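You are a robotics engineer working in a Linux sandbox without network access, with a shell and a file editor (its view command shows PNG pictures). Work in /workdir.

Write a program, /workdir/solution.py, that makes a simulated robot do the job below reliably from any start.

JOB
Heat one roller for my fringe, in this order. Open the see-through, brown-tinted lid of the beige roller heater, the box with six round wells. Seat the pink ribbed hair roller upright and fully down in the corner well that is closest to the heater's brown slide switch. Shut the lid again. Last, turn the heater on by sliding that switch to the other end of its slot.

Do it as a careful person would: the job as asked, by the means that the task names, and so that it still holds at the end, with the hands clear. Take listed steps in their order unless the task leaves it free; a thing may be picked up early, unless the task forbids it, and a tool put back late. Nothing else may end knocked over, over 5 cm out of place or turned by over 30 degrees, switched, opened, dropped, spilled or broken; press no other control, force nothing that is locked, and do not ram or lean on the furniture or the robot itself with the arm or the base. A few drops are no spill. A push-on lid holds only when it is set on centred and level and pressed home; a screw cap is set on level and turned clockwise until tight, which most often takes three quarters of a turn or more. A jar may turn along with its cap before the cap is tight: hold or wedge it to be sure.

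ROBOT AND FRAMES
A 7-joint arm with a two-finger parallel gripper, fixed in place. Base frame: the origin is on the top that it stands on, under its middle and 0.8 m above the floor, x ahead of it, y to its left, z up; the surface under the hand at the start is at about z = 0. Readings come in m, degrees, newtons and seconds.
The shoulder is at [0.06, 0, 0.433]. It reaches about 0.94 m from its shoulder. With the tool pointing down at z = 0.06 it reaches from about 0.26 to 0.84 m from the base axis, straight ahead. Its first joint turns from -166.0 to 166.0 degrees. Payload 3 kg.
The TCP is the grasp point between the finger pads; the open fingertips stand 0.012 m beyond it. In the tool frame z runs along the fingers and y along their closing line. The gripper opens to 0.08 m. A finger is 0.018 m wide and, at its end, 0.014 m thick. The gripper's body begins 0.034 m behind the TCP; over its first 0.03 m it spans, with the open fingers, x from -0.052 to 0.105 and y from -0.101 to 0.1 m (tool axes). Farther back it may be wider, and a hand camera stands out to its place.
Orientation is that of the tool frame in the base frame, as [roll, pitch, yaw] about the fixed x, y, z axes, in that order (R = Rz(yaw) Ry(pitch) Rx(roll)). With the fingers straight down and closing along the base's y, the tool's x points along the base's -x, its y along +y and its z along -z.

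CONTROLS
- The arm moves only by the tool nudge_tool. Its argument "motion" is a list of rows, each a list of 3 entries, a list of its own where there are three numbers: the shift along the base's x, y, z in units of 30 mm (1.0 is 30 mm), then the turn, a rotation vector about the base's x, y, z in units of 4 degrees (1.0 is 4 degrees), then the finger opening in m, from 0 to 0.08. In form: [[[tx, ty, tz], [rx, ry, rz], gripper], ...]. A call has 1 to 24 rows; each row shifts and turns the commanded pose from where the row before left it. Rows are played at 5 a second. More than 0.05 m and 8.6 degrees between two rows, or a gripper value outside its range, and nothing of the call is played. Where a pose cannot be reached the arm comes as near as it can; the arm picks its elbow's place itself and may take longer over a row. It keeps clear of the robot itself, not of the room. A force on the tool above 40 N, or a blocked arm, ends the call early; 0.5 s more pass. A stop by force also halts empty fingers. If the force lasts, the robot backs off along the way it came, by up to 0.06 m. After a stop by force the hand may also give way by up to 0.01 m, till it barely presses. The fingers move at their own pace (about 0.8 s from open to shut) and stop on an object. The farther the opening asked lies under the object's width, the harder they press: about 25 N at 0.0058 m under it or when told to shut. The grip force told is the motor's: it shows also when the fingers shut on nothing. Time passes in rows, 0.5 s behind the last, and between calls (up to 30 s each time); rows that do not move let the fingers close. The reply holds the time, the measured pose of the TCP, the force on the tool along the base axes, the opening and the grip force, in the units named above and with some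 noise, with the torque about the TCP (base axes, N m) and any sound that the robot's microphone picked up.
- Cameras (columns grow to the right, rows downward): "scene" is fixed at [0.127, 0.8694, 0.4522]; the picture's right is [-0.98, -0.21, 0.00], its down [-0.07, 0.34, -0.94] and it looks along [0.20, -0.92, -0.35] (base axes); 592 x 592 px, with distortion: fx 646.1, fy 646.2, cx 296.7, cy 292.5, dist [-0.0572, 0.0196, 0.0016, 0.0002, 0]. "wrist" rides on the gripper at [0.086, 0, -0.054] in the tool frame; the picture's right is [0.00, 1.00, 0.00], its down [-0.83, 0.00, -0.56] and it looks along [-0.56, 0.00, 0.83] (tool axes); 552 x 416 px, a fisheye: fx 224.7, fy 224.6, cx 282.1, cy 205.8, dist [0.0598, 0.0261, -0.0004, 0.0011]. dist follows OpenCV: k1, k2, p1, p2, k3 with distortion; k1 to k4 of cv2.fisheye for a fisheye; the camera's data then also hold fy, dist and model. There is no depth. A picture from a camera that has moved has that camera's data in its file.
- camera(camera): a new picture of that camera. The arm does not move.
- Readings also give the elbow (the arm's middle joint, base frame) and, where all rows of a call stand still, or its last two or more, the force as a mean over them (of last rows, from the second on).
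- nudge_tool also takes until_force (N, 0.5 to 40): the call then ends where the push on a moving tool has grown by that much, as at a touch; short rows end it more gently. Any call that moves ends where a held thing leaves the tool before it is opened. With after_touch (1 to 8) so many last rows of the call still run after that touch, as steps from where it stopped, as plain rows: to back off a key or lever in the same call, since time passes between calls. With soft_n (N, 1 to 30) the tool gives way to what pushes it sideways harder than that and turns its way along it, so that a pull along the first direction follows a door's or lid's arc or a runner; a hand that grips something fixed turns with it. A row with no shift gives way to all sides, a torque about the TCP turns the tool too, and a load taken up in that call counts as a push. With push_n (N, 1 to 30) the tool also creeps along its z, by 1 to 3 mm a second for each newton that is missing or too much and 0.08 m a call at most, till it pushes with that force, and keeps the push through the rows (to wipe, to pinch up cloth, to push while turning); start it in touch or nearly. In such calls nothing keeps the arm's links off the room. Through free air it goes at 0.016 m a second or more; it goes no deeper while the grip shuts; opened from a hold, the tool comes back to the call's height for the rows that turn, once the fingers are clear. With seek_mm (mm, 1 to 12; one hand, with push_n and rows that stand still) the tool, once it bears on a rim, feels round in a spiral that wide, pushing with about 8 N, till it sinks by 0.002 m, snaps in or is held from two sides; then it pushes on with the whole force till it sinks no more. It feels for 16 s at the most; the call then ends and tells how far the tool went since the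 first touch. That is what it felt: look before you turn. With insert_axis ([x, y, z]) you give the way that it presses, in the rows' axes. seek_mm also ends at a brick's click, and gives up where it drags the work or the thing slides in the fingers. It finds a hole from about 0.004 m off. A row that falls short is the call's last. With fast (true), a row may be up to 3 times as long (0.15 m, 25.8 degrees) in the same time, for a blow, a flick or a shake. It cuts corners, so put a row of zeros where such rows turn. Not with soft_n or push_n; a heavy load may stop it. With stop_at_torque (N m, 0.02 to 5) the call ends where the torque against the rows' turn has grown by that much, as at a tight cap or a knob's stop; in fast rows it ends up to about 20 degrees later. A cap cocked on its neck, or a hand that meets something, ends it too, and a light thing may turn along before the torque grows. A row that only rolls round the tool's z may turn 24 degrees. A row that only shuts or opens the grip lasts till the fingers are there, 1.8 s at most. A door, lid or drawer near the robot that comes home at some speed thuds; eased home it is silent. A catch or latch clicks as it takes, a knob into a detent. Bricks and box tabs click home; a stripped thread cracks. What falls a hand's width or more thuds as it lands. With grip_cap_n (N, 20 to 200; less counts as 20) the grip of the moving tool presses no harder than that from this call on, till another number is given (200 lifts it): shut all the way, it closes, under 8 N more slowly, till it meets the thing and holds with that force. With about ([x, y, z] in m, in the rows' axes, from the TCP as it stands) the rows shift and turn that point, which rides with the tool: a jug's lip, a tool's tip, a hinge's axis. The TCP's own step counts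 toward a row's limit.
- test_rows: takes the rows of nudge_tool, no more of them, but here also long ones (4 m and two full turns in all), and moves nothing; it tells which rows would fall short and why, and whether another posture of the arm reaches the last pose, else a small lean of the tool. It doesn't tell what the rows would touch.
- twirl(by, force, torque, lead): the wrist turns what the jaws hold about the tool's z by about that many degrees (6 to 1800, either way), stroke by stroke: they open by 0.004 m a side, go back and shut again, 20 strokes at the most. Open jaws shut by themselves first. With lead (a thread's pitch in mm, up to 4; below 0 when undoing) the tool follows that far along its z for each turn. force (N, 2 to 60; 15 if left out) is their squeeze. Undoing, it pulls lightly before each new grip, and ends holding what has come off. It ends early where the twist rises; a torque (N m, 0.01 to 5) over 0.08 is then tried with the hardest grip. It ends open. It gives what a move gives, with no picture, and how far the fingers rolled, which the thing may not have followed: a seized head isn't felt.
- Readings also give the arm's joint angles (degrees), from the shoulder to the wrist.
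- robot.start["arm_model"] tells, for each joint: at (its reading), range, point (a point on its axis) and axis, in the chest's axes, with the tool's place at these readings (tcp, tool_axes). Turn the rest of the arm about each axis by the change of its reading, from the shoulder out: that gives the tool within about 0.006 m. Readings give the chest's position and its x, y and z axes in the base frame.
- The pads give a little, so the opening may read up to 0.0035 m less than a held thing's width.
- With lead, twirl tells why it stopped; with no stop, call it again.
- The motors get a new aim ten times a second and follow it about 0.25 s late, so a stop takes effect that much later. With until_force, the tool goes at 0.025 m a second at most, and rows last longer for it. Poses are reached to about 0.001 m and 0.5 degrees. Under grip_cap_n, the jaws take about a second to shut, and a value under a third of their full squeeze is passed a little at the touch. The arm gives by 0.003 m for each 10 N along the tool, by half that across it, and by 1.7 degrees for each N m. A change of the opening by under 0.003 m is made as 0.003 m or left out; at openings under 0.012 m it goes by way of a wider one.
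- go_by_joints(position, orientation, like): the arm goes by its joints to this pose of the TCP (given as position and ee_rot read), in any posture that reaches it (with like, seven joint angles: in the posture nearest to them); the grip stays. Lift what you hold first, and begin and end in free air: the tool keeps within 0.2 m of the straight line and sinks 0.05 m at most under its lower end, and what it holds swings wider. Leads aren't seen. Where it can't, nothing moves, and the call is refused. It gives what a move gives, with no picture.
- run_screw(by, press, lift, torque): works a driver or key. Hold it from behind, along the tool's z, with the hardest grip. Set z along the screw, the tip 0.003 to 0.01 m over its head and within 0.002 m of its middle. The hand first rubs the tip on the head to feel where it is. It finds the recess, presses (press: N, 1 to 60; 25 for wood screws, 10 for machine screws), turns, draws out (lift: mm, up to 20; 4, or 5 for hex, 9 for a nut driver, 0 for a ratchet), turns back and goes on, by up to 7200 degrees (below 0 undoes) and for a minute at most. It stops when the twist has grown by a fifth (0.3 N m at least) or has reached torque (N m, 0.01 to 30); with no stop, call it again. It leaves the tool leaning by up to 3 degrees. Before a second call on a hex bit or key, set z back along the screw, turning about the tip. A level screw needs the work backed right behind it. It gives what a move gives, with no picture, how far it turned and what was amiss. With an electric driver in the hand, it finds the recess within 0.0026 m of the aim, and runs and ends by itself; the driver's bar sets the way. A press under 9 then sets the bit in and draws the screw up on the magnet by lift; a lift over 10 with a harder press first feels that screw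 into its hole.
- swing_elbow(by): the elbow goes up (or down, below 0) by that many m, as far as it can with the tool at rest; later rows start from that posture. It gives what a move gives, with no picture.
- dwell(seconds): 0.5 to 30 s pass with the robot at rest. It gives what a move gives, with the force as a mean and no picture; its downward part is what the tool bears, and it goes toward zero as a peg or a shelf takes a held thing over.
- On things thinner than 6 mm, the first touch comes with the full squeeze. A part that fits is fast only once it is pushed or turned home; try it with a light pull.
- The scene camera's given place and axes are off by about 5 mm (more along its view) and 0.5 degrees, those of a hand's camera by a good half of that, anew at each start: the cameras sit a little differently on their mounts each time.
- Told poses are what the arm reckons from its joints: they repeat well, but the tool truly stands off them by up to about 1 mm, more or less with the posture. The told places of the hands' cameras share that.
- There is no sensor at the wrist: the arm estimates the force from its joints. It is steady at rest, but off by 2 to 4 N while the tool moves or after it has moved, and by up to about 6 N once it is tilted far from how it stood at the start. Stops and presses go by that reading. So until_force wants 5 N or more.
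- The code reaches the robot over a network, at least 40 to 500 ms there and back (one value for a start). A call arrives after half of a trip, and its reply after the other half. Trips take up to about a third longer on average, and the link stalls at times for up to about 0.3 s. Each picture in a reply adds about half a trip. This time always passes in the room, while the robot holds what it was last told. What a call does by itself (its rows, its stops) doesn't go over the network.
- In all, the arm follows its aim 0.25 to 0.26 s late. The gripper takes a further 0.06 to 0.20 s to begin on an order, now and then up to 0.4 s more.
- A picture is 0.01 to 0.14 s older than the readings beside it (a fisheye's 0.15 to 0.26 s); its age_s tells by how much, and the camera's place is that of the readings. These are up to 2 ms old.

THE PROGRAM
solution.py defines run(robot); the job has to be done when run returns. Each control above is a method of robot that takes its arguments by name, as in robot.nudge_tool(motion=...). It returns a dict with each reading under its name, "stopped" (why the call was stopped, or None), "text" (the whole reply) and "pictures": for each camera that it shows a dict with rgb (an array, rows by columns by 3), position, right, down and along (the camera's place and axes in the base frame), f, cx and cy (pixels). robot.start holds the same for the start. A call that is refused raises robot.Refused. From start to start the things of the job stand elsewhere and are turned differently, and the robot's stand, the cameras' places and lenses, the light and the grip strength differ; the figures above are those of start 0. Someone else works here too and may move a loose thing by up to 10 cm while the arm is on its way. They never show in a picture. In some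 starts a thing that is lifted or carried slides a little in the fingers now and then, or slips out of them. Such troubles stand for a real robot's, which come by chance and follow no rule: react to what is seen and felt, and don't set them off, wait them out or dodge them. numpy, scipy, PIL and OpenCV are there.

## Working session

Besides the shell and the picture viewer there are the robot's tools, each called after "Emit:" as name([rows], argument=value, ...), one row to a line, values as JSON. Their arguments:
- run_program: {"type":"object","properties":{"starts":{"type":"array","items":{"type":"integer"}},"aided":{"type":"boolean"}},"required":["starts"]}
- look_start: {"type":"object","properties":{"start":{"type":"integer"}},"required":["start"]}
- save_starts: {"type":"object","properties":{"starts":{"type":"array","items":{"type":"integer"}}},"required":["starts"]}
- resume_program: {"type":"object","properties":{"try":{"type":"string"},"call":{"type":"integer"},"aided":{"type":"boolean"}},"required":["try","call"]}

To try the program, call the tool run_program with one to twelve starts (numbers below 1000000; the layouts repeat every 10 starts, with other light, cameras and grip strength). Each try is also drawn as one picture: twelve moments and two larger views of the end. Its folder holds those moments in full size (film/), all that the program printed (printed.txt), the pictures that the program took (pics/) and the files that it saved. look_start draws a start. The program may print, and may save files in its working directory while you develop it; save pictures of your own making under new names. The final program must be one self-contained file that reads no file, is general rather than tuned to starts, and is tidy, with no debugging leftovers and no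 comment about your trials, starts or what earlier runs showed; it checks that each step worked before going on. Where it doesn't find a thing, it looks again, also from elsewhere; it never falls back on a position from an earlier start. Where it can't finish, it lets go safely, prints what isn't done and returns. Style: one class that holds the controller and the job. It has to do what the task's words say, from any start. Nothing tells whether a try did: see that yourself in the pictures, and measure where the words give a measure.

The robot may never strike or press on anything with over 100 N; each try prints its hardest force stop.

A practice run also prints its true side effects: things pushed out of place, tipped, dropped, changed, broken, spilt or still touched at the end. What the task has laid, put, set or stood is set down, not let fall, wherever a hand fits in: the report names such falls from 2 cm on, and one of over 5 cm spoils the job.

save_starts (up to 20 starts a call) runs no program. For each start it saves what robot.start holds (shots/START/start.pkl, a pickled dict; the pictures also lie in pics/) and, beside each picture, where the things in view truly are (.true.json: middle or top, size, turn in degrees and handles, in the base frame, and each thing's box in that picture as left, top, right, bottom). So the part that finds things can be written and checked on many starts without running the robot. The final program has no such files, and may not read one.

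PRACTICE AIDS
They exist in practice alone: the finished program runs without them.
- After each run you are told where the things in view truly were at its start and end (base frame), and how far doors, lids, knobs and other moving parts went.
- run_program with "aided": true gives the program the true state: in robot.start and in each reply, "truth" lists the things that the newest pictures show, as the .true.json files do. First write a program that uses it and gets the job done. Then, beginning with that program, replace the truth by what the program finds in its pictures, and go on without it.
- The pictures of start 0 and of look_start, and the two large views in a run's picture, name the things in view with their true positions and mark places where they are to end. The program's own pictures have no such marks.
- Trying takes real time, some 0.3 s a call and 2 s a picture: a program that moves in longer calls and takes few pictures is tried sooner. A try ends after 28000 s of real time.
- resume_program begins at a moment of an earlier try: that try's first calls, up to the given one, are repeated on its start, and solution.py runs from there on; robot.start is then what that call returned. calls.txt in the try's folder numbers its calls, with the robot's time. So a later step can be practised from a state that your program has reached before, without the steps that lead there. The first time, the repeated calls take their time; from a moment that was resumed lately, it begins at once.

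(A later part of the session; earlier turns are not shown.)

```bash
cd /workdir && sed -n 420,1000p job.py
```

```text
        body = project(view, place(to_camera, np.linspace((0.021, -0.12, -0.032), (0.021, 0.12, -0.032), 20)))
        cv2.fillPoly(view.clear, [np.int32(np.vstack([body, [(2000, 2000), (-2000, 2000)]]))], 0)
        for side in (-1, 1):
            tip = grid((-0.011, 0.011), side * (view.opening / 2 + np.array([-0.001, 0.016])), (-0.005, 0.0135))
            root = grid((-0.013, 0.013), side * (view.opening / 2 + np.array([0.002, 0.029])), (-0.036, -0.017))
            for part in (tip, np.vstack([tip[::2], root])):
                self.mask_out(view, project(view, place(to_camera, part)))

    @staticmethod
    def mask_out(view, pixels):
        cv2.fillConvexPoly(view.clear, cv2.convexHull(np.int32(np.round(pixels))), 0)

    def look(self, camera="wrist"):
        return self.view_of(self.robot.camera(camera=camera)["pictures"][camera])

    def to_camera(self, view):
        """The transform from the base frame to the camera's."""
        return inverse(view.told @ self.mount if view.fisheye else view.told)

    def pixels(self, view, points):
        return project(view, place(self.to_camera(view), points))

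    def fit(self, sightings, spread, reaches):
        """Fit parameters, expected at zero within their spread, so that edges meet the pictures'.

        sightings(parameters) lists (view, pose in the camera's frame, edges(eye), channel, mask).
        Returns the parameters and, for each sighting, how many of its samples found their edge
        and how many were in sight.
        """
        spread = np.asarray(spread, float)
        scaled = np.zeros(len(spread))
        for reach in reaches:
            targets = []
            for view, pose, shape, channel, masked in sightings(scaled * spread):
                edges = shape(inverse(pose)[:3, 3])
                pixels, normals = edge_pixels(view, pose, edges)
                seen = sample(view.clear, pixels) > (0.99 if masked else -1)
                offsets, steepness = find_steps(getattr(view, channel), pixels[seen], normals[seen], reach)
                targets.append((edges[seen, 0], pixels[seen] + offsets[:, None] * normals[seen], normals[seen],
                                np.clip(steepness / 0.04 - 0.25, 0, 1)))

            def misses(values):
                return [((project(view, place(pose, points)) - found) * normals).sum(1)
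                        for (view, pose, *_), (points, found, normals, _) in zip(sightings(values * spread), targets)]

            weights = np.concatenate([target[3] for target in targets]) / max(0.4, reach / 5)
            scaled = least_squares(lambda values: np.concatenate([np.concatenate(misses(values)) * weights, values]),
                                   scaled, loss="cauchy", max_nfev=8).x
        support = [(np.sum((np.abs(miss) < 1) & (target[3] > 0.2)), len(miss))
                   for miss, target in zip(misses(scaled), targets)]
        return scaled * spread, np.array(support)

    @staticmethod
    def contrast(view, pose, shape, channel, limit, masked=True):
        """How much the channel rises outward across a shape's edges, summed over them."""
        pixels, normals = edge_pixels(view, pose, shape(inverse(pose)[:3, 3]))
        image = getattr(view, channel)
        rise = np.clip((sample(image, pixels + 2 * normals) - sample(image, pixels - 2 * normals)) / limit, -1, 1)
        return np.sum(rise * (sample(view.clear, pixels) > 0.99) if masked else rise)

    def calibrate_on_pads(self, views):
        """Find where the wrist camera sits, to a millimetre, from where it sees the finger pads."""
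        def worth(shift):
            pose = inverse(self.camera_in_tool @ frame(shift))
            return sum(self.contrast(view, pose, lambda _: pad_edges(view.opening), "grey", 0.8, False) for view in views)

        best = np.zeros(3)
        for reach, step in ((0.009, 0.0015), (0.001, 0.0005)):
            steps = np.arange(-reach, reach + step / 2, step)
            best = max(best + grid(steps, steps, steps), key=worth)
        self.mount = frame(best)

    # ------------------------------------------------------------------ finding the heater

    def spot_lid(self, views):
        """The places on the table, best first, that show the lid's tint and are about its size."""
        axis = np.arange(-0.9, 0.9, 0.01)
        cells = grid(axis, axis, [0.085])
        total, count = np.zeros((2, len(axis), len(axis)), np.float32)
        for view in views:
            pixels = self.pixels(view, cells)
            pink, seen = sample(view.pink, pixels), sample(view.clear, pixels)
            total += (seen * np.clip(pink / 0.08 - 0.6, 0, 1) * (pink < 0.42)).reshape(total.shape)
            count += seen.reshape(total.shape)
        tint = total / np.maximum(count, 0.7 + 0.2 * len(views))
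        worth = (cv2.GaussianBlur(tint, (0, 0), 4.5) - 0.7 * cv2.GaussianBlur(tint, (0, 0), 14)).ravel()
        distance = np.linalg.norm(cells[:, :2], axis=1)
        worth[(distance < 0.27) | (distance > 0.8)] = 0
        spots = []
        while len(spots) < 3 and worth.max() > 0.1:
            spots.append(cells[np.argmax(worth)] * (1, 1, 0))
            worth[np.linalg.norm(cells[:, :2] - spots[-1][:2], axis=1) < 0.15] = 0
        return spots

    def match_ledge(self, view, spot):
        """The heater's pose near this spot, from the pattern of plate and lamps on its bright ledge."""
        cell = 0.002
        xs, ys = np.arange(-0.098, 0.099, cell), np.arange(-0.082, -0.051, cell)
        x, y = np.meshgrid(xs, ys, indexing="ij")
        dark = (x > PLATE[0]) & (x < PLATE[1]) & (y > PLATE[2]) & (y < PLATE[3])
        lamps = np.any([np.hypot(x - lamp[0], y - lamp[1]) < LAMP_RADIUS for lamp in LAMPS], 0)
        pattern = cv2.GaussianBlur(np.float32(~(dark | lamps)), (0, 0), 0.8)
        halves = (slice(0, len(xs) // 2), slice(len(xs) // 2, len(xs)))
        axis = np.arange(-0.24, 0.24, cell)
        cells = grid(axis, axis, [LEDGE_Z]).reshape(len(axis), len(axis), 3)
        best, pose = 0.45, None
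        for yaw in range(0, 360, 3):
            plane = frame(spot) @ turned(Z, yaw)
            flat = cv2.GaussianBlur(sample(view.grey, self.pixels(view, place(plane, cells))), (0, 0), 0.7)
            match = cv2.matchTemplate(flat, pattern, cv2.TM_CCOEFF_NORMED)
            match += sum(cv2.matchTemplate(flat, pattern[half], cv2.TM_CCOEFF_NORMED)[half.start:][:len(match)]
                         for half in halves)
            i, j = np.unravel_index(np.argmax(match), match.shape)
            if match[i, j] / 3 > best:
                best, pose = match[i, j] / 3, plane @ frame((axis[i] - xs[0], axis[j] - ys[0], 0))
        return pose

    def fit_heater(self, views, guess, calibrate=False):
        """Measure the heater's pose, and with calibrate the camera's mount too; True if it fits."""
        shapes = [ledge_edges] + [well_edges] * (self.lid_angle > 60)

        def poses(values):
            mount = self.mount @ frame(values[4:7], values[7:]) if calibrate else self.mount
            return guess @ frame(values[:3] - guess[2, 3] * Z, values[3] * Z), mount

        def sightings(values):
            heater, mount = poses(values)
            seen = [(view, inverse(view.told @ mount) @ heater, shape, "grey", True) for view in views for shape in shapes]
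            return seen + [(view, inverse(self.camera_in_tool @ mount), lambda _, v=view: pad_edges(v.opening), "grey", False)
                           for view in views if calibrate]

        spread = [0.004, 0.004, 0.0005, 0.03] + [0.002, 0.002, 0.002, 0.005, 0.005, 0.005] * calibrate
        values, support = self.fit(sightings, spread, (5, 3, 2, 1.5))
        found, sought = support[:len(views) * len(shapes)].reshape(len(views), -1, 2).sum(1).T
        if found[-1] < 16 or np.any(found < 0.55 * sought):
            return False
        self.heater, self.mount = poses(values)
        return True

    def find_heater(self):
        """Look the table over for the heater and measure it from above."""
        start = self.robot.start["pictures"]
        self.calibrate_on_pads([self.view_of(start["wrist"])])
        views = [self.view_of(picture) for picture in start.values()]
        for spot in self.places_to_search(views):
            above = frame(spot + 0.33 * Z) @ turned(Y, 180)
            self.limber(above)
            self.travel(above)
            view = self.look()
            views.append(view)
            self.calibrate_on_pads([seen for seen in views if seen.fisheye][-2:])
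            guess = self.match_ledge(view, spot)
            if guess is not None and self.fit_heater([view], guess):
                self.surveys = [view]
                return
        raise RuntimeError("the roller heater was not found")

    def places_to_search(self, views):
        """The spots that look like the lid in the views so far, then spots round about the hand."""
        tried = []
        home = self.tool[:3, 3] * (1, 1, 0)
        sweep = [place(turned(Z, angle), home) * 0.85 for angle in (0, 25, -25)]
        for _ in range(6):
            fresh = [spot for spot in self.spot_lid(views) + sweep
                     if all(np.linalg.norm(spot - other) > 0.04 for other in tried)]
            if not fresh:
                return
            tried.append(fresh[0])
            yield fresh[0]

    def survey(self):
        """Find the heater, and calibrate the camera on it from several places."""
        self.find_heater()
        for _ in range(3):
            stations = [self.hand_at((-0.02, -0.1, 0.3)), self.hand_at((0, -0.03, 0.19))]
            self.limber(*stations)
            for station in stations:
                self.travel(station)
                self.surveys.append(self.look())
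            if self.fit_heater(self.surveys, self.heater, calibrate=True):
                return
            self.track_heater()
            self.surveys = []
        raise RuntimeError("the roller heater could not be measured")

    def track_heater(self, view=None):
        """Measure the heater anew from here, or from above if it has moved; gives the view used."""
        for attempt in range(3):
            view = view or self.look()
            if self.fit_heater([view], self.heater):
                return view
            guess = self.match_ledge(view, self.heater[:3, 3])
            if guess is not None and self.fit_heater([view], guess):
                return view
            view = None
            self.travel(frame((0.24 + 0.04 * attempt - self.tool[2, 3]) * Z) @ self.tool)
        raise RuntimeError("the roller heater was lost from sight")

    def measure_lid(self, view):
        """The lid's angle in degrees, or None if the view does not show it."""
        def pose(angle):
            return self.to_camera(view) @ self.heater @ turned(X, -angle, HINGE)

        rough = max(np.arange(-1, 103, 0.5), key=lambda a: self.contrast(view, pose(a), lid_outline, "not_pink", 0.12))
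        values, support = self.fit(lambda v: [(view, pose(rough + v[0]), lid_outline, "colour", True)], [1], (3, 2))
        return rough + values[0] if support[0, 0] >= 10 else None

    def measure_knob(self, view):
        """How far the switch's knob stands from the left end of its slot."""
        def pose(slide):
            return self.to_camera(view) @ self.heater @ frame(slide * X)

        rough = max(np.arange(-0.002, KNOB_TRAVEL + 0.003, 0.0005),
                    key=lambda s: self.contrast(view, pose(s), knob_outline, "grey", 0.6))
        values, support = self.fit(lambda v: [(view, pose(rough + v[0]), knob_outline, "grey", True)], [0.001], (2, 1.5))
        return rough + values[0] if support[0, 0] >= 4 else None

    # ------------------------------------------------------------------ finding the roller

    def roller_likeness(self, view, centres, axes):
        """For each pose: how well pink fills the roller's outline and ends at it (1 at best)."""
        likeness = np.clip((view.pink - 0.2) / 0.15, 0, 1)
        sight = unit(centres - inverse(self.to_camera(view))[:3, 3])
        across = unit(np.cross(axes, sight) + 1e-6 * X)
        ahead = np.cross(sight, across)
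        bulge = ROLLER_RADIUS * np.abs((axes * sight).sum(1, keepdims=True))

        def mean_of(points):
            pixels = self.pixels(view, np.array(points))
            seen = sample(view.clear, pixels)
            return (sample(likeness, pixels) * seen).sum(0) / np.maximum(seen.sum(0), 1), seen.mean(0)

        def sides(gap):
            return [centres + axes * t + across * s * (ROLLER_RADIUS + gap)
                    for t in (-0.028, -0.014, 0, 0.014, 0.028) for s in (-1, 1)]

        def ends(gap):
            return [centres + e * (axes * ROLLER_HALF + ahead * (bulge * np.sqrt(1 - s * s) + gap)) + across * s * ROLLER_RADIUS
                    for e in (-1, 1) for s in (-0.5, 0, 0.5)]

        inside, seen = mean_of(sides(-0.004) + sides(-0.012) + ends(-0.004))
        return inside - 0.5 * (mean_of(sides(0.004))[0] + mean_of(ends(0.004))[0]), seen > 0.7

    def best_roller(self, views, centres, axes):
        """The roller's pose among these centres and axes that suits the views best, or None."""
        pinkness = []
        for view in views:
            pixels = self.pixels(view, centres)
            pinkness.append(np.where(sample(view.clear, pixels) > 0.5, sample(view.pink, pixels), np.nan))
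        centres = centres[(np.array(pinkness) > 0.25).any(0) & ~(np.array(pinkness) < 0.15).any(0)]
        if not len(centres):
            return 0, None
        centres, axes = np.repeat(centres, len(axes), 0), np.tile(axes, (len(centres), 1))
        likeness, seen = np.moveaxis([self.roller_likeness(view, centres, axes) for view in views], 1, 0)
        worth = (likeness * seen).sum(0) / np.maximum(seen.sum(0), 1)
        best = np.argmax(worth)
        return worth[best], along(centres[best], axes[best])

    def fit_roller(self, views, guess, spread):
        """The roller's pose measured from a guess (spread: of x, y, z and two tilts), or None."""
        def pose(values):
            return guess @ frame(values[:3], (*values[3:], 0))

        for channel, reaches in (("not_pink", (6, 4)), ("colour", (2, 1.5))):
            values, support = self.fit(
                lambda v: [(view, self.to_camera(view) @ pose(v), roller_outline, channel, True) for view in views],
                spread, reaches)
            guess = pose(values)
        found, sought = support.sum(0)
        return guess if found >= max(14, 0.55 * sought) else None

    def roller_on_table(self, views, near, reach):
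        """The pose of the roller where it stands or lies on the table within reach of a place."""
        axis = np.arange(-reach, reach, 0.004)
        flat = ring_edge(0, 1, 24)[:12, 0]
        worth, pose = max((self.best_roller(views, grid(near[0] + axis, near[1] + axis, [height]), axes)
                           for height, axes in ((ROLLER_HALF, [Z]), (ROLLER_RADIUS, flat))), key=lambda found: found[0])
        if worth < 0.68:
            return None
        if slant(pose[:3, 2]) < 45:
            return self.fit_roller(views, pose, (0.003, 0.003, 0.0005, 0.002, 0.002))
        return self.fit_roller(views, pose, (0.003, 0.003, 0.003, 0.1, 0.1))

    def roller_in_hand(self, view):
        """The held roller's pose in the tool frame, or None."""
        tool = view.told @ inverse(self.camera_in_tool)
        centres = place(tool, grid(np.arange(-0.03, 0.031, 0.002), [0], np.arange(-0.01, 0.045, 0.002)))
        angles = np.radians(np.arange(-90, 90, 5))[:, None]
        worth, pose = self.best_roller([view], centres, (np.sin(angles) * X + np.cos(angles) * Z) @ tool[:3, :3].T)
        if worth < 0.6:
            return None
        pose[:3, :3] = np.transpose([np.cross(tool[:3, 1], pose[:3, 2]), tool[:3, 1], pose[:3, 2]])
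        pose = self.fit_roller([view], pose, (0.003, 0.001, 0.003, 0.01, 0.06))
        return None if pose is None else inverse(tool) @ pose

    # ------------------------------------------------------------------ the lid

    def hand_on_tab(self, angle):
        """The pose that pinches the tab's ends; the tab turns between the pads as the lid swings."""
        point = place(turned(X, -angle, HINGE), TAB_HOLD)
        return self.hand_at(point, tilt=np.interp(angle, (35, 90, 100), (0, 18, 22)), reach=PAD_MIDDLE)

    def swing_lid(self, angles, rest_force, **options):
        """Lead the pinched tab through these angles, yielding to forces across its way."""
        for start, end in zip(angles, angles[1:]):
            spoke = self.heater[:3, :3] @ unit(place(turned(X, -start, HINGE), TAB_HOLD) - HINGE)
            sideways = self.heater[:3, 0]
            strain = self.force - rest_force
            give = 0.0002 * (strain @ spoke) * spoke + 0.00012 * (strain @ sideways) * sideways
            shares = np.linspace(0, 1, int(np.ceil(abs(end - start) / 2.5)) + 1)
            way = [frame(give * share) @ self.hand_on_tab(start + (end - start) * share) for share in shares]
            if not self.play(way[0], way[1:], **options) or abs(self.width - 2 * TAB[1][0]) > 0.005:
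                return False
        return True

    def lid_station(self):
        """The pose over the tab from which the lid is measured and taken."""
        return frame(0.035 * Z) @ self.hand_on_tab(self.lid_angle)

    def go_to_lid(self):
        """Bring the hand over the tab and measure the lid from there."""
        for _ in range(4):
            station = self.lid_station()
            crest = frame(max(0.0, 0.225 - station[2, 3]) * Z * (self.lid_angle > 30)) @ station
            self.travel(frame(max(0.0, crest[2, 3] - self.tool[2, 3]) * Z) @ self.tool, crest, station)
            view = self.look() if self.lid_angle > 45 else self.track_heater()
            angle = self.measure_lid(view)
            if angle is not None:
                self.lid_angle = angle
                if np.linalg.norm(difference(self.tool, self.lid_station())[0]) < 0.015:
                    return
        raise RuntimeError("the lid could not be measured")

    def move_lid(self, goal):
        """Take the lid by its tab, from over it, swing it to the goal angle and let go of it."""
        start = self.lid_angle if self.lid_angle > 1.5 else 0
        hold = self.hand_on_tab(start)
        aside = frame(self.heater[:3, 1] * 0.002 * (start > 60))
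        self.move(frame(0.02 * Z) @ aside @ hold, step=0.01)
        if self.move(aside @ hold, step=0.004, until_force=8):
            self.trim(hold)
            rest_force = self.force
            self.set_jaws(0)
            if abs(self.width - 2 * TAB[1][0]) < 0.004:
                marks = [a for a in (5, 15, 30, 45, 60, 75, 85) if min(start, goal) + 2 < a < max(start, goal) - 2]
                marks = [start] + marks[::1 if goal > start else -1]
                if self.swing_lid(marks, rest_force):
                    self.swing_lid([marks[-1], goal or -1.5], rest_force, until_force=15)
                offset = place(inverse(self.heater), place(self.tool, PAD_MIDDLE * Z)) - HINGE
                rest = TAB_HOLD - HINGE
                self.lid_angle = max(0.0, np.degrees(np.arctan2(offset[1], offset[2]) - np.arctan2(rest[1], rest[2])))
        self.set_jaws(0.062)
        aside = frame(self.heater[:3, 1] * 0.002 * (self.lid_angle > 60))
        self.travel(aside @ self.tool, frame(0.035 * Z) @ aside @ self.tool, step=0.01)

    def set_lid(self, goal, tolerance):
        """Swing the lid until it is seen to stand at the goal angle."""
        self.set_jaws(0.062)
        for attempt in range(4):
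            arc = [self.hand_on_tab(angle) for angle in np.linspace(self.lid_angle, goal, 8)]
            if attempt == 0:
                self.limber(self.lid_station(), *arc, frame(0.035 * Z) @ arc[-1])
            self.go_to_lid()
            if abs(self.lid_angle - goal) < tolerance:
                return
            if attempt < 3:
                self.move_lid(goal)
        raise RuntimeError(f"the lid stays at {self.lid_angle:.0f} degrees")

    def open_lid(self):
        self.set_lid(LID_OPEN, 12)
        self.travel(self.hand_at((0, 0.02, 0.225)), self.hand_at((0, -0.03, 0.19)))
        self.track_heater()

    def shut_lid(self):
        self.set_lid(0, 0.8)

    # ------------------------------------------------------------------ the roller

    @property
    def well(self):
        """The middle of the rim of the corner well that is closest to the switch."""
        corners = WELLS[np.abs(WELLS[:, 0]) > 0.03]
        return corners[np.argmin(np.linalg.norm(corners - np.mean(KNOB, 0), axis=1))]

    def find_roller(self):
        for point in ((-0.02, -0.14, 0.27), (0.0, -0.25, 0.3)):
            self.limber(self.hand_at(point))
            self.travel(self.hand_at(point))
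            view = self.look()
            pose = self.roller_on_table([view], self.tool[:3, 3], 0.45)
            if pose is not None:
                return pose
        raise RuntimeError("the roller was not found")

    def pick_roller(self):
        self.set_jaws(WIDE)
        roller = self.find_roller()
        yaw = 30

        def over(height):
            return self.hand_at(place(inverse(self.heater), roller[:3, 3] * (1, 1, 0) + height * Z), yaw=yaw)

        self.limber(over(0.2), over(ROLLER_HOLD), over(0.135), self.hand_at(self.well + 0.085 * Z), self.hand_at(self.well + 0.02 * Z))
        self.travel(over(0.27))
        for height in (0.16, 0.1):
            self.travel(over(height))
            roller = self.roller_on_table([self.look()], roller[:3, 3], 0.15)
        self.trim(over(0.1))
        self.move(over(ROLLER_HOLD), step=0.005, until_force=8)
        self.trim(over(ROLLER_HOLD))
        self.set_jaws(0, 35)
        self.roller_in_hand(self.look())
        self.travel(over(0.135), step=0.015)

    def hand_for_roller(self, held, foot):
        """The tool's pose that has the held roller upright with its foot at a point of the heater."""
        axis = held[:3, 2] * np.sign(held[2, 2])
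        lean = np.degrees(np.arctan2(axis[0], axis[2]))
        hand = self.hand_at(foot) @ turned(Y, -lean)
        return hand @ frame(-(held[:3, 3] + ROLLER_HALF * axis))

    def seat_roller(self):
        self.pick_roller()
        held = self.roller_in_hand(self.look())
        self.travel(self.hand_for_roller(held, self.well + (0, -0.13, 0.032)), self.hand_for_roller(held, self.well + 0.032 * Z), step=0.02)
        for height in (0.012, 0.005):
            view = self.look()
            held = self.roller_in_hand(view)
            tool = view.told @ inverse(self.camera_in_tool)
            rims = np.concatenate([ring_edge(end * (ROLLER_HALF + 0.002) * Z, ROLLER_RADIUS + 0.002, 16) for end in (-1, 1)])
            self.mask_out(view, self.pixels(view, place(tool @ held, rims[:, 0])))
            self.track_heater(view)
            goal = self.hand_for_roller(held, self.well + height * Z)
            self.travel(goal, step=0.008)
            self.trim(goal)
        floor = self.well * (1, 1, 0) + WELL_FLOOR * Z
        self.move(self.hand_for_roller(held, floor - 0.004 * Z), step=0.002, until_force=6)
        self.roller_in_hand(self.look())
        self.set_jaws(0.055)
        self.travel(self.hand_at(self.well + 0.08 * Z), step=0.01)
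        self.look()
        self.travel(self.hand_at((0.03, -0.03, 0.17)))
        self.track_heater()

    # ------------------------------------------------------------------ the switch

    def hand_on_knob(self, slide, clearance=0.0):
        point = np.mean(KNOB, 0) * (1, 1, 0) + (slide, 0, LEDGE_Z + 0.0055)
        return self.hand_at(point, tilt=12, reach=PAD_TIP + clearance)

    def switch_on(self):
        """Pinch the knob and slide it over, bearing down on it so that the heater stays put."""
        station = lambda: self.hand_on_knob(KNOB_TRAVEL / 2, 0.075)
        self.limber(station(), self.hand_on_knob(0), self.hand_on_knob(KNOB_TRAVEL), station())
        self.opening = 0.032
        goal = None
        for attempt in range(4):
            self.travel(station())
            slide = self.measure_knob(self.track_heater())
            if slide is None:
                continue
            if goal is None:
                goal = KNOB_TRAVEL if slide < KNOB_TRAVEL / 2 else 0.0
            if abs(slide - goal) < 0.0012:
                return
            self.travel(self.hand_on_knob(slide, 0.02), step=0.015)
            self.trim(self.hand_on_knob(slide, 0.02))
            if self.move(self.hand_on_knob(slide), step=0.003, until_force=7):
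                self.set_jaws(0, 30)
                if 0.007 < self.width < 0.015:
                    start = self.hand_on_knob(slide)
                    press = frame(-0.0025 * (1 + attempt / 2) * Z)
                    end = self.hand_on_knob(goal + np.sign(goal - slide) * 0.0025)
                    self.play(start, [press @ start])
                    self.play(start, between(start, [end], 0.002))
                    self.play(end, [inverse(press) @ self.hand_on_knob(goal)])
            self.set_jaws(0.032)
            self.travel(self.tool @ frame(-0.03 * Z), step=0.01)
        raise RuntimeError("the switch was not seen at the other end of its slot")

    # ------------------------------------------------------------------ the job

    def run(self):
        steps = [("find the heater", self.survey), ("open the lid", self.open_lid), ("seat the roller", self.seat_roller),
                 ("shut the lid", self.shut_lid), ("switch the heater on", self.switch_on)]
        for index, (_, step) in enumerate(steps):
            try:
                step()
            except (RuntimeError, self.robot.Refused) as trouble:
                print(f"Not done: {', '.join(name for name, _ in steps[index:])}. Reason: {trouble}.")
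                return
        self.opening = WIDE
        self.move(self.hand_at((0.02, -0.08, 0.22)))
        print("Done: the roller is in its well, the lid is shut and the heater is on.")


def run(robot):
    RollerHeaterJob(robot).run()
```

```bash
cd /workdir && cat dev.py mkdev.sh tr.py mont.py t0.py
```

```text
# ======================= dev wrapper =======================
import pickle, time, traceback, functools
np.set_printoptions(precision=4, suppress=True, linewidth=220)
class Rec:
    def __init__(s, robot):
        s.r = robot; s.start = robot.start; s.Refused = robot.Refused; s.log = [('start', {}, dict(robot.start))]; s.T = {}; s.job = None; s.note(robot.start)
    def note(s, o):
        for t in o.get('truth') or []: s.T[t['name']] = t
    def __getattr__(s, name):
        def call(**kw):
            try: o = getattr(s.r, name)(**kw)
            except s.Refused as e:
                s.log.append((name, kw, ('refused', str(e)))); print('   REFUSED', name, e); raise
            s.log.append((name, kw, dict(o))); s.note(o)
            if name != 'camera' and 'position' in o:
                H = s.job.heater if s.job.heater is not None else np.eye(4)
                ex = {k: v for k, v in o.items() if k not in ('stopped','text','clock','position','ee_rot','force','mean force','ft_torque','gripper_width','gripper_force','joint angles','elbow',"joints allow a turn about the tool's z of",'chest position','chest axes','truth','pictures')}
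                op = {k: (np.round(v) if k == 'like' else v) for k, v in kw.items() if k not in ('motion', 'position', 'orientation')}
                lid = s.T.get('roller heater lid', {}).get('now', ''); sw = s.T.get('roller heater switch', {}).get('now', '')
                print(f"  #{len(s.log)-1} {o['clock']:.0f}s", place(inverse(H), o['position']), 'F', np.round(H[:3, :3].T @ o['force']), 'w', o['gripper_width'], round(o['gripper_force']), 'q', np.round(o['joint angles']).astype(int), lid, sw, op or '', ex or '', (o['stopped'] or '')[:90])
            return o
        return call
def trueH(T):
    l = T.get('roller heater lid')
    if not l: return None
    w = np.array(T['front right roller well']['top']); k = np.array(l['pivot']); ax = l['axis']; yaw = np.arctan2(-ax[1], -ax[0])
    R = frame(turn=(0, 0, yaw)); c = (w - place(R, (0.0617, -0.0122, 0.03)) + k - place(R, (0, 0.0905, 0.058))) / 2
    return frame(c * (1, 1, 0)) @ R
def desc(p): return None if p is None else f"c {p[:3,3]} ax {np.round(p[:3,2],3)}"
def instrument(job, rec):
    def wrap(name, show):
        if not hasattr(job, name): return
        f = getattr(job, name)
        def g(*a, **k):
            t = time.process_time(); r = f(*a, **k)
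            try: print(f'{name} [{time.process_time()-t:.1f}s]', show(r, a))
            except Exception: traceback.print_exc()
            return r
        setattr(job, name, g)
    last = {}
    f0 = job.fit
    def fit(*a, **k):
        r = f0(*a, **k); last['s'] = r[1].tolist(); return r
    job.fit = fit
    def heater(r, a):
        H = trueH(rec.T); e = ''
        if H is not None and job.heater is not None:
            D = inverse(H) @ job.heater; e = f'err {np.round(D[:3,3]*1000,1)} {np.degrees(D[1,0]):.1f}'
        return f"{r} {e} {last['s']} at {None if job.heater is None else job.heater[:3,3]}"
    def rol(r, a):
        t = rec.T.get('pink hair roller'); e = ''
        if t and r is not None: e = f"errH {np.round(job.heater[:3,:3].T@(r[:3,3]-t['centre'])*1000,1)} tilt {t['tilt']}"
        return f"{desc(r)} {e} {last['s']}"
    wrap('fit_heater', heater); wrap('calibrate_on_pads', lambda r, a: job.mount[:3, 3]); wrap('spot_lid', lambda r, a: r)
    wrap('match_ledge', lambda r, a: None if r is None else (r[:3, 3], round(np.degrees(np.arctan2(r[1, 0], r[0, 0])))))
    wrap('measure_lid', lambda r, a: (r, rec.T.get('roller heater lid', {}).get('now'), last['s']))
    wrap('measure_knob', lambda r, a: (r, rec.T.get('roller heater switch', {}).get('now'), last['s']))
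    wrap('best_roller', lambda r, a: round(float(r[0]), 2)); wrap('fit_roller', rol)
    wrap('roller_in_hand', lambda r, a: desc(r)); wrap('limber', lambda r, a: ''); wrap('survey', lambda r, a: (job.mount[:3, 3], cv2.Rodrigues(job.mount[:3, :3])[0].ravel()))
def run(robot):
    rec = Rec(robot); job = RollerHeaterJob(rec); rec.job = job; instrument(job, rec)
    try: job.run()
    except Exception: traceback.print_exc(file=__import__('sys').stdout)
    finally:
        if not getattr(robot, 'replay', False): pickle.dump(rec.log, open('log.pkl', 'wb'))
#!/bin/bash
cat job.py dev.py $1 > solution.py
import json,pickle,numpy as np
def truth(i):
    T={}
    for c in ('scene','wrist'):
        for t in json.load(open(f'shots/{i}/pics/000_{c}.true.json'))['things']:
            T[t['name']]=t
    return T
def start(i): return pickle.load(open(f'shots/{i}/start.pkl','rb'))
if __name__=='__main__':
  for i in range(20):
    T=truth(i); s=start(i)
    print('---',i,s['position'],s['ee_rot'], np.round(s['pictures']['scene']['position'],2), s['pictures']['scene']['f'],s['pictures']['wrist']['f'], s['joint angles'])
    if 'hot roller heater' not in T: print(list(T)); print([ (n,t.get('centre')) for n,t in T.items() if 'roller' in n]); continue
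    h=T['hot roller heater']; a=np.radians(h['yaw']); R=np.array([[np.cos(a),-np.sin(a),0],[np.sin(a),np.cos(a),0],[0,0,1]]); c=np.array(h['centre'])*[1,1,0]
    L=lambda p: np.round((np.array(p)-c)@R,3).tolist()
    t=T.get('pink hair roller')
    print(' heater',h['centre'],h['size'],h['yaw'], 'roller', t and (t['centre'],L(t['centre']),t['size'],t['tilt']), 'base',L([0,0,0]), [ (L(t['centre']),t['now']) for n,t in T.items() if 'switch' in n])
import pickle,sys,cv2,numpy as np
def mont(ims,path,cols=3,scale=1.0,gam=True):
    out=[]
    for im in ims:
        c=im.astype(float)
        if gam: c=255*(c/np.percentile(c,99.5)).clip(0,1)**0.85
        out.append(cv2.resize(c.astype(np.uint8),None,fx=scale,fy=scale,interpolation=cv2.INTER_CUBIC))
    h=max(o.shape[0] for o in out); w=max(o.shape[1] for o in out)
    out=[np.pad(o,((0,h-o.shape[0]),(0,w-o.shape[1]),(0,0))) for o in out]
    while len(out)%cols: out.append(np.zeros_like(out[0]))
    cv2.imwrite(path,np.vstack([np.hstack(out[i:i+cols]) for i in range(0,len(out),cols)])[:,:,::-1])
if __name__=='__main__':
    S=pickle.load(open(sys.argv[1]+'/shots.pkl','rb'))
    idx=[int(a) for a in sys.argv[2].split(',')]
    mont([S[i]['pic']['rgb'] for i in idx],'v/m.png',int(sys.argv[3]),float(sys.argv[4]))
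import sys,time
from job import *
from tr import start,truth
np.set_printoptions(precision=4,suppress=True,linewidth=200)
for i in range(20):
    s=start(i); j=RollerHeaterJob(SimpleNamespace(start=s)); t=time.time()
    j.calibrate_on_pads([j.view_of(s['pictures']['wrist'])]); t1=time.time()-t
    V=[j.view_of(p) for p in s['pictures'].values()]; c=np.array(truth(i)['roller heater lid']['centre'])
    sp=j.spot_lid(V); t=time.time(); g=j.match_ledge(V[1],sp[0])
    print(i,j.mount[:3,3],round(t1,1),[np.round((p-c)[:2],3) for p in sp],[np.round((p-c)[:2],3) for p in j.spot_lid(V[:1])],None if g is None else (g[:2,3],round(np.degrees(np.arctan2(g[1,0],g[0,0]))),j.fit_heater([V[1]],g)),round(time.time()-t,1))
```

View /workdir/start0/pics/000_scene.png

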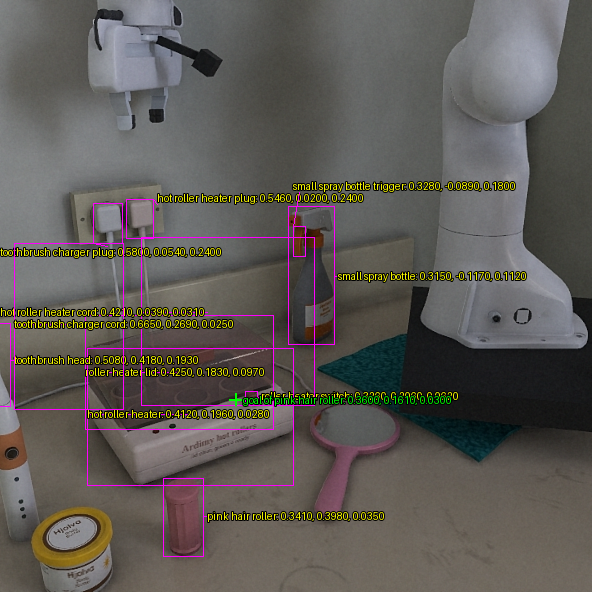

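View /workdir/start0/pics/000_wrist.png

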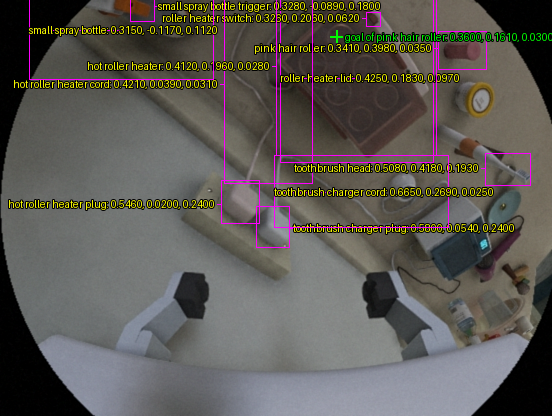

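Emit:
run_program(starts=[1], aided=true)

```text
start 1: the program ran to its end; ended at 67 s after 43 calls; force stops 0; side effects: none; picture: runs/005_start1/film.png
truly, at the start (base frame, m): roller heater lid middle [0.425, 0.183, 0.097], turned to -0.0 degrees (shut 0.0, open 100.0); pink hair roller middle [0.373, 0.367, 0.035], turned 137.0 degrees; front right roller well top [0.36, 0.161, 0.03], turned -135.0 degrees; roller heater switch middle [0.326, 0.206, 0.062], slid to 0.0 (shut 0.0, open 0.018); hot roller heater plug middle [0.546, 0.02, 0.24], turned -135.0 degrees; toothbrush charger plug middle [0.58, 0.054, 0.24], turned -135.0 degrees; small spray bottle trigger middle [0.328, -0.089, 0.18], turned to -0.0 degrees (shut 0.0, open 20.0); hot roller heater cord middle [0.421, 0.039, 0.031]; hot roller heater middle [0.412, 0.196, 0.028], turned -135.0 degrees; toothbrush head middle [0.508, 0.418, 0.193], turned -135.0 degrees; small spray bottle middle [0.315, -0.117, 0.112], turned -115.0 degrees; toothbrush button middle [0.498, 0.428, 0.104], slid to -0.0 (shut 0.0, open 0.002); toothbrush charger cord middle [0.665, 0.269, 0.025]; electric toothbrush middle [0.509, 0.417, 0.084], turned -135.0 degrees; hand mirror middle [0.206, 0.218, 0.006], turned -93.0 degrees; toothbrush charger middle [0.65, 0.354, 0.017], turned -135.0 degrees
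truly, at the end (base frame, m): roller heater lid middle [0.513, 0.095, 0.122], turned to 100.0 degrees (shut 0.0, open 100.0); pink hair roller middle [0.373, 0.367, 0.035], turned 137.0 degrees; front right roller well top [0.361, 0.159, 0.03], turned -135.0 degrees; roller heater switch middle [0.327, 0.204, 0.062], slid to 0.0 (shut 0.0, open 0.018); hot roller heater middle [0.413, 0.194, 0.028], turned -135.0 degrees; toothbrush head middle [0.508, 0.418, 0.193], turned -135.0 degrees; hot roller heater cord middle [0.421, 0.038, 0.03]; toothbrush button middle [0.498, 0.428, 0.104], slid to -0.0 (shut 0.0, open 0.002); electric toothbrush middle [0.509, 0.417, 0.084], turned -135.0 degrees; hand mirror middle [0.206, 0.218, 0.006], turned -93.0 degrees; lid middle [0.424, 0.46, 0.048], turned -125.0 degrees; body butter jar middle [0.424, 0.46, 0.025], turned -125.0 degrees; small spray bottle trigger middle [0.328, -0.089, 0.18], turned to -0.0 degrees (shut 0.0, open 20.0); toothbrush charger cord middle [0.665, 0.269, 0.025]; toothbrush charger middle [0.65, 0.354, 0.017], turned -135.0 degrees; small spray bottle middle [0.315, -0.117, 0.112], turned -115.0 degrees
truly, parts that move: roller heater lid turns from 0 (shut) to 100 (open) degrees: -0 at the start, -0 to 100 on the way, 100 at the end; roller heater switch slides from 0 (shut) to 18 (open) mm: 0 at the start, 0 to 0 on the way, 0 at the end; small spray bottle trigger turns from 0 (shut) to 20 (open) degrees: -0 at the start, -0 to -0 on the way, -0 at the end; toothbrush button slides from 0 (shut) to 2 (open) mm: -0 at the start, -0 to -0 on the way, -0 at the end
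7] F [2. 0. 2.] w 0.0619 0 q [ 47  17 -40 144 -48  11 102] 100.0 0.0 {'until_force': 8} {'stopped in row 2': "the force on the tool changed by as much as was asked; the commanded pose now lies on the row's line, as far along as the tool got"} stopped in row 2: the force on the tool changed by as much as was asked; the commanded pos
  #32 52s [-0.0016  0.1825  0.2017] F [1. 1. 1.] w 0.0619 0 q [ 47  17 -39 145 -48  11 102] 100.0 0.0 {'grip_cap_n': 25}  
  #33 54s [-0.0011  0.1843  0.2362] F [ 2.  1. -0.] w 0.0619 0 q [ 47  10 -39 146 -47  17  98] 100.0 0.0   
  #34 55s [-0.0009  0.1826  0.2077] F [1. 1. 2.] w 0.0619 0 q [ 45  15 -37 145 -42  14  96] 100.0 0.0   
measure_lid [0.8s] (np.float64(102.1763733526564), 100.0, [[45, 105]])
  #36 57s [-0.0006  0.1828  0.2019] F [ 9. -5. 25.] w 0.0619 0 q [ 46  17 -38 145 -44  11  99] 100.0 0.0   
  #37 59s [-0.0014  0.1829  0.2014] F [2. 0. 3.] w 0.0619 0 q [ 48  17 -40 145 -46  10 100] 100.0 0.0 {'until_force': 8} {'stopped in row 2': "the force on the tool changed by as much as was asked; the commanded pose now lies on the row's line, as far along as the tool got"} stopped in row 2: the force on the tool changed by as much as was asked; the commanded pos
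  #38 60s [-0.0011  0.1826  0.2014] F [1. 0. 2.] w 0.0619 0 q [ 47  17 -39 145 -45  10 100] 100.0 0.0 {'grip_cap_n': 25}  
  #39 62s [-0.0004  0.1849  0.2366] F [-0.  0. -2.] w 0.0619 0 q [ 47  10 -40 146 -45  16  96] 100.0 0.0   
  #40 63s [-0.0005  0.1819  0.2077] F [2. 1. 2.] w 0.0619 0 q [ 46  15 -37 145 -41  14  95] 100.0 0.0   
measure_lid [0.7s] (np.float64(101.8410576986921), 100.0, [[45, 107]])
  #42 66s [ 0.0001 -0.0304  0.19  ] F [1. 0. 0.] w 0.0619 0 q [ 48   6 -13 157   4  17  76] 100.0 0.0   
Traceback (most recent call last):
  File "solution.py", line 982, in run
    try: job.run()
         ~~~~~~~^^
  File "solution.py", line 908, in run
    step()
    ~~~~^^
  File "solution.py", line 792, in open_lid
    self.track_heater()
    ~~~~~~~~~~~~~~~~~^^
  File "solution.py", line 609, in track_heater
    if self.fit_heater([view], self.heater):
       ~~~~~~~~~~~~~~~^^^^^^^^^^^^^^^^^^^^^
  File "solution.py", line 955, in g
    t = time.process_time(); r = f(*a, **k)
                                 ~^^^^^^^^^
  File "solution.py", line 539, in fit_heater
    shapes = [ledge_edges] + [well_edges] * (self.lid_angle > 60)
                             ~~~~~~~~~~~~~^~~~~~~~~~~~~~~~~~~~~~~
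TypeError: can't multiply sequence by non-int of type 'numpy.bool'
```

```bash
cd /workdir && cut -c1-220 runs/005_start1/printed.txt | head -70
```

```text
calibrate_on_pads [1.3s] [-0.0025 -0.001   0.004 ]
spot_lid [0.0s] [array([0.42, 0.19, 0.  ]), array([0.28, 0.25, 0.  ]), array([0.66, 0.45, 0.  ])]
limber [0.0s] 
  #1 3s [0.4197 0.1908 0.3298] F [ 1. -2.  1.] w 0.08 0 q [ 18 -16  11 152   4  43  25] -0.0 0.0   
calibrate_on_pads [2.6s] [-0.0025 -0.001   0.004 ]
match_ledge [1.2s] (array([0.4101, 0.1942, 0.    ]), -135)
fit_heater [0.0s] True err [ 2.7 -0.9 -0.3] 0.1 [[40, 40]] at [ 0.4096  0.1948 -0.0003]
limber [0.0s] 
  #3 9s [-0.0196 -0.0991  0.2997] F [0. 1. 1.] w 0.08 0 q [ 18 -13  27 154  10  38  82] -0.0 0.0   
  #5 12s [ 0.0001 -0.0303  0.1902] F [-0. -2.  1.] w 0.08 0 q [ 11   6  21 157  -8  17  84] -0.0 0.0   
fit_heater [0.2s] True err [-0.1 -0.9 -0.9] 0.1 [[40, 40], [38, 40], [38, 40], [28, 28], [28, 28], [28, 28]] at [ 0.4115  0.1967 -0.0009]
survey [5.6s] (array([-0.0024, -0.0012,  0.0051]), array([-0.0046,  0.0026,  0.0045]))
  #7 14s [ 0.0028 -0.0306  0.1912] F [-0. -2.  1.] w 0.0621 0 q [ 11   6  21 157  -8  17  84] -0.0 0.0 {'grip_cap_n': 25}  
  #8 17s [ 0.0028 -0.0304  0.1913] F [ 2. -0. -0.] w 0.0621 0 q [ 41   6  -7 158   2  17  77] -0.0 0.0 {'like': array([ 45.,   6., -10., 157.,   3.,  17.,  76.])}  
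limber [0.8s] 
  #9 18s [ 0.    -0.039  0.162] F [1. 1. 2.] w 0.0621 0 q [ 44  12  -8 156   7  12  74] -0.0 0.0   
fit_heater [0.0s] True err [ 0.3 -1.3 -0.1] -0.0 [[38, 40]] at [ 0.411   0.1967 -0.0001]
measure_lid [1.0s] (np.float64(-0.040252507031139084), -0.0, [[62, 119]])
  #11 21s [-0.0003 -0.0386  0.1472] F [ 1. -1.  2.] w 0.0621 0 q [ 42  15  -6 155  10  11  72] -0.0 0.0   
  #12 23s [ 0.0003 -0.0393  0.1267] F [ 0. -0.  1.] w 0.0621 0 q [ 42  19  -4 155  11   7  72] -0.0 0.0 {'until_force': 8}  
  #13 24s [ 0.0004 -0.0394  0.1267] F [ 0. -0.  2.] w 0.0621 0 q [ 42  19  -4 155  11   6  72] -0.0 0.0   
  #14 24s [-0.0001 -0.0388  0.127 ] F [ 1. -0. -0.] w 0.0621 0 q [ 42  19  -4 154  11   7  72] -0.0 0.0   
  #15 27s [-0.0004 -0.0386  0.1269] F [ 1. -1.  0.] w 0.0399 23 q [ 41  19  -4 154  11   7  71] 0.1 0.0 {'grip_cap_n': 25}  
  #16 28s [-0.0003 -0.0326  0.138 ] F [-0.  0. -4.] w 0.0399 23 q [ 40  17  -4 155  11   9  70] 5.0 0.0   
  #17 30s [-0.0006 -0.0171  0.1586] F [ 0. -4. -0.] w 0.0399 23 q [ 40  13  -7 155   9  12  69] 15.3 0.0   
  #18 32s [-0.0003  0.0114  0.183 ] F [-2. -5.  0.] w 0.0399 23 q [ 38   9 -10 155   7  17  67] 30.1 0.0   
  #19 33s [-0.0003  0.0458  0.2002] F [ 4. -4.  0.] w 0.04 24 q [ 39   6 -15 154  -3  19  72] 44.8 0.0   
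  #20 35s [-0.0003  0.0821  0.2076] F [ 0. -4.  2.] w 0.0399 23 q [ 39   7 -20 152 -15  18  78] 59.5 0.0   
  #21 37s [-0.0001  0.12    0.2056] F [ 0. -3.  4.] w 0.0399 23 q [ 39  10 -25 150 -24  16  83] 74.8 0.0   
  #22 39s [-0.0003  0.1444  0.1984] F [-0. -1.  3.] w 0.0399 23 q [ 40  13 -28 148 -31  14  88] 85.0 0.0   
  #23 40s [-0.0001  0.1558  0.1937] F [-0. -1.  4.] w 0.0399 23 q [ 41  15 -31 147 -34  13  90] 90.0 0.0 {'until_force': 15}  
  #24 41s [-0.0004  0.1567  0.1931] F [ 2. -0.  0.] w 0.0619 0 q [ 42  15 -31 147 -35  13  91] 90.4 0.0 {'grip_cap_n': 25}  
  #25 43s [-0.0001  0.1583  0.2278] F [ 1.  1. -1.] w 0.0619 0 q [ 42   9 -32 147 -35  18  89] 100.0 0.0   
  #26 44s [-0.0004  0.1547  0.2259] F [1. 2. 0.] w 0.0619 0 q [ 43   9 -32 148 -35  18  90] 100.0 0.0   
measure_lid [0.9s] (np.float64(101.3639193565713), 100.0, [[46, 132]])
  #28 47s [0.0002 0.1801 0.2087] F [1. 2. 2.] w 0.0619 0 q [ 43  14 -34 145 -42  15  96] 100.0 0.0   
measure_lid [1.0s] (np.float64(102.31552379084293), 100.0, [[47, 114]])
  #30 50s [-0.0008  0.1822  0.2019] F [11. -8. 25.] w 0.0619 0 q [ 46  17 -38 144 -47  12 101] 100.0 0.0   
  #31 51s [-0.0019  0.1828  0.2017] F [2. 0. 2.] w 0.0619 0 q [ 47  17 -40 144 -48  11 102] 100.0 0.0 {'until_force': 8} {'stopped in row 2': "the force on the tool changed by as much as was asked; the commanded pose now
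  #32 52s [-0.0016  0.1825  0.2017] F [1. 1. 1.] w 0.0619 0 q [ 47  17 -39 145 -48  11 102] 100.0 0.0 {'grip_cap_n': 25}  
  #33 54s [-0.0011  0.1843  0.2362] F [ 2.  1. -0.] w 0.0619 0 q [ 47  10 -39 146 -47  17  98] 100.0 0.0   
  #34 55s [-0.0009  0.1826  0.2077] F [1. 1. 2.] w 0.0619 0 q [ 45  15 -37 145 -42  14  96] 100.0 0.0   
measure_lid [0.8s] (np.float64(102.1763733526564), 100.0, [[45, 105]])
  #36 57s [-0.0006  0.1828  0.2019] F [ 9. -5. 25.] w 0.0619 0 q [ 46  17 -38 145 -44  11  99] 100.0 0.0   
  #37 59s [-0.0014  0.1829  0.2014] F [2. 0. 3.] w 0.0619 0 q [ 48  17 -40 145 -46  10 100] 100.0 0.0 {'until_force': 8} {'stopped in row 2': "the force on the tool changed by as much as was asked; the commanded pose now
  #38 60s [-0.0011  0.1826  0.2014] F [1. 0. 2.] w 0.0619 0 q [ 47  17 -39 145 -45  10 100] 100.0 0.0 {'grip_cap_n': 25}  
  #39 62s [-0.0004  0.1849  0.2366] F [-0.  0. -2.] w 0.0619 0 q [ 47  10 -40 146 -45  16  96] 100.0 0.0   
  #40 63s [-0.0005  0.1819  0.2077] F [2. 1. 2.] w 0.0619 0 q [ 46  15 -37 145 -41  14  95] 100.0 0.0   
measure_lid [0.7s] (np.float64(101.8410576986921), 100.0, [[45, 107]])
  #42 66s [ 0.0001 -0.0304  0.19  ] F [1. 0. 0.] w 0.0619 0 q [ 48   6 -13 157   4  17  76] 100.0 0.0   
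Traceback (most recent call last):
  File "solution.py", line 982, in run
    try: job.run()
         ~~~~~~~^^
  File "solution.py", line 908, in run
    step()
    ~~~~^^
  File "solution.py", line 792, in open_lid
    self.track_heater()
    ~~~~~~~~~~~~~~~~~^^
  File "solution.py", line 609, in track_heater
    if self.fit_heater([view], self.heater):
       ~~~~~~~~~~~~~~~^^^^^^^^^^^^^^^^^^^^^
  File "solution.py", line 955, in g
    t = time.process_time(); r = f(*a, **k)
                                 ~^^^^^^^^^
  File "solution.py", line 539, in fit_heater
    shapes = [ledge_edges] + [well_edges] * (self.lid_angle > 60)
                             ~~~~~~~~~~~~~^~~~~~~~~~~~~~~~~~~~~~~
TypeError: can't multiply sequence by non-int of type 'numpy.bool'
```

View /workdir/runs/005_start1/film.png

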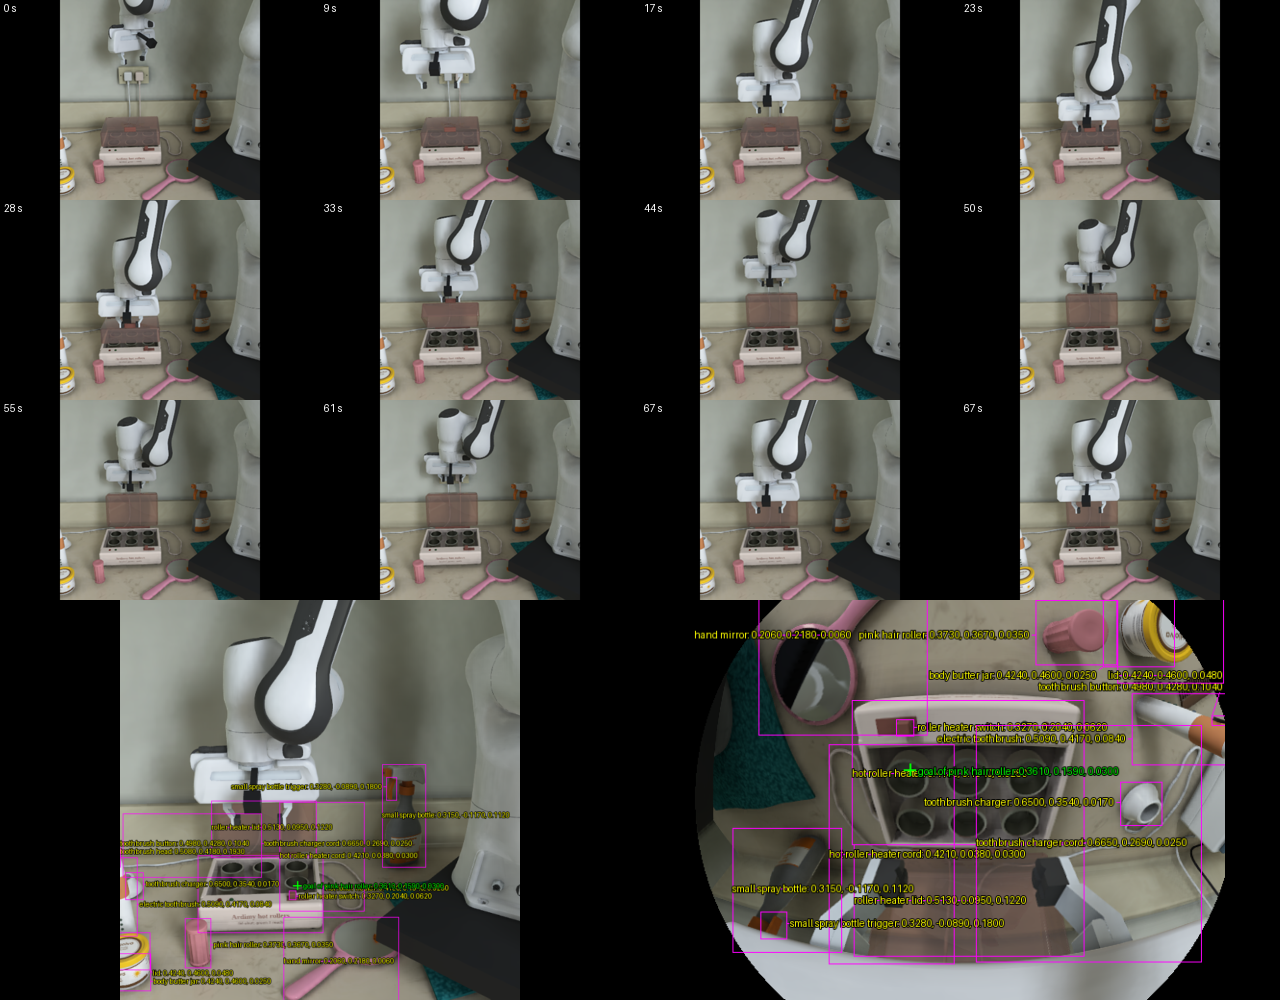

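```bash
cd /workdir && cat sp.sh; for r in 002_start1 003_start8 004_start2; do echo == $r; bash sp.sh $r 2>/dev/null | cut -c1-190 | head -60; done
```

```text
#!/bin/bash
sed -E "s/\('switch', -?0.0\)//; s/stop None//; s/\('er lid', ([-0-9.]+)\)/L\1/; s/ +/ /g" $1/printed.txt | grep -v -E '^(chest|elbow|joint|clock|position|ee_rot|force|mean force|ft_torque|gripper_|\[\]$)' | sed -E 's/err \[[^]]*\] //; s/M \[[^]]*\] //' | cut -c1-${2:-220}
== 002_start1
== 003_start8
== 004_start2
```

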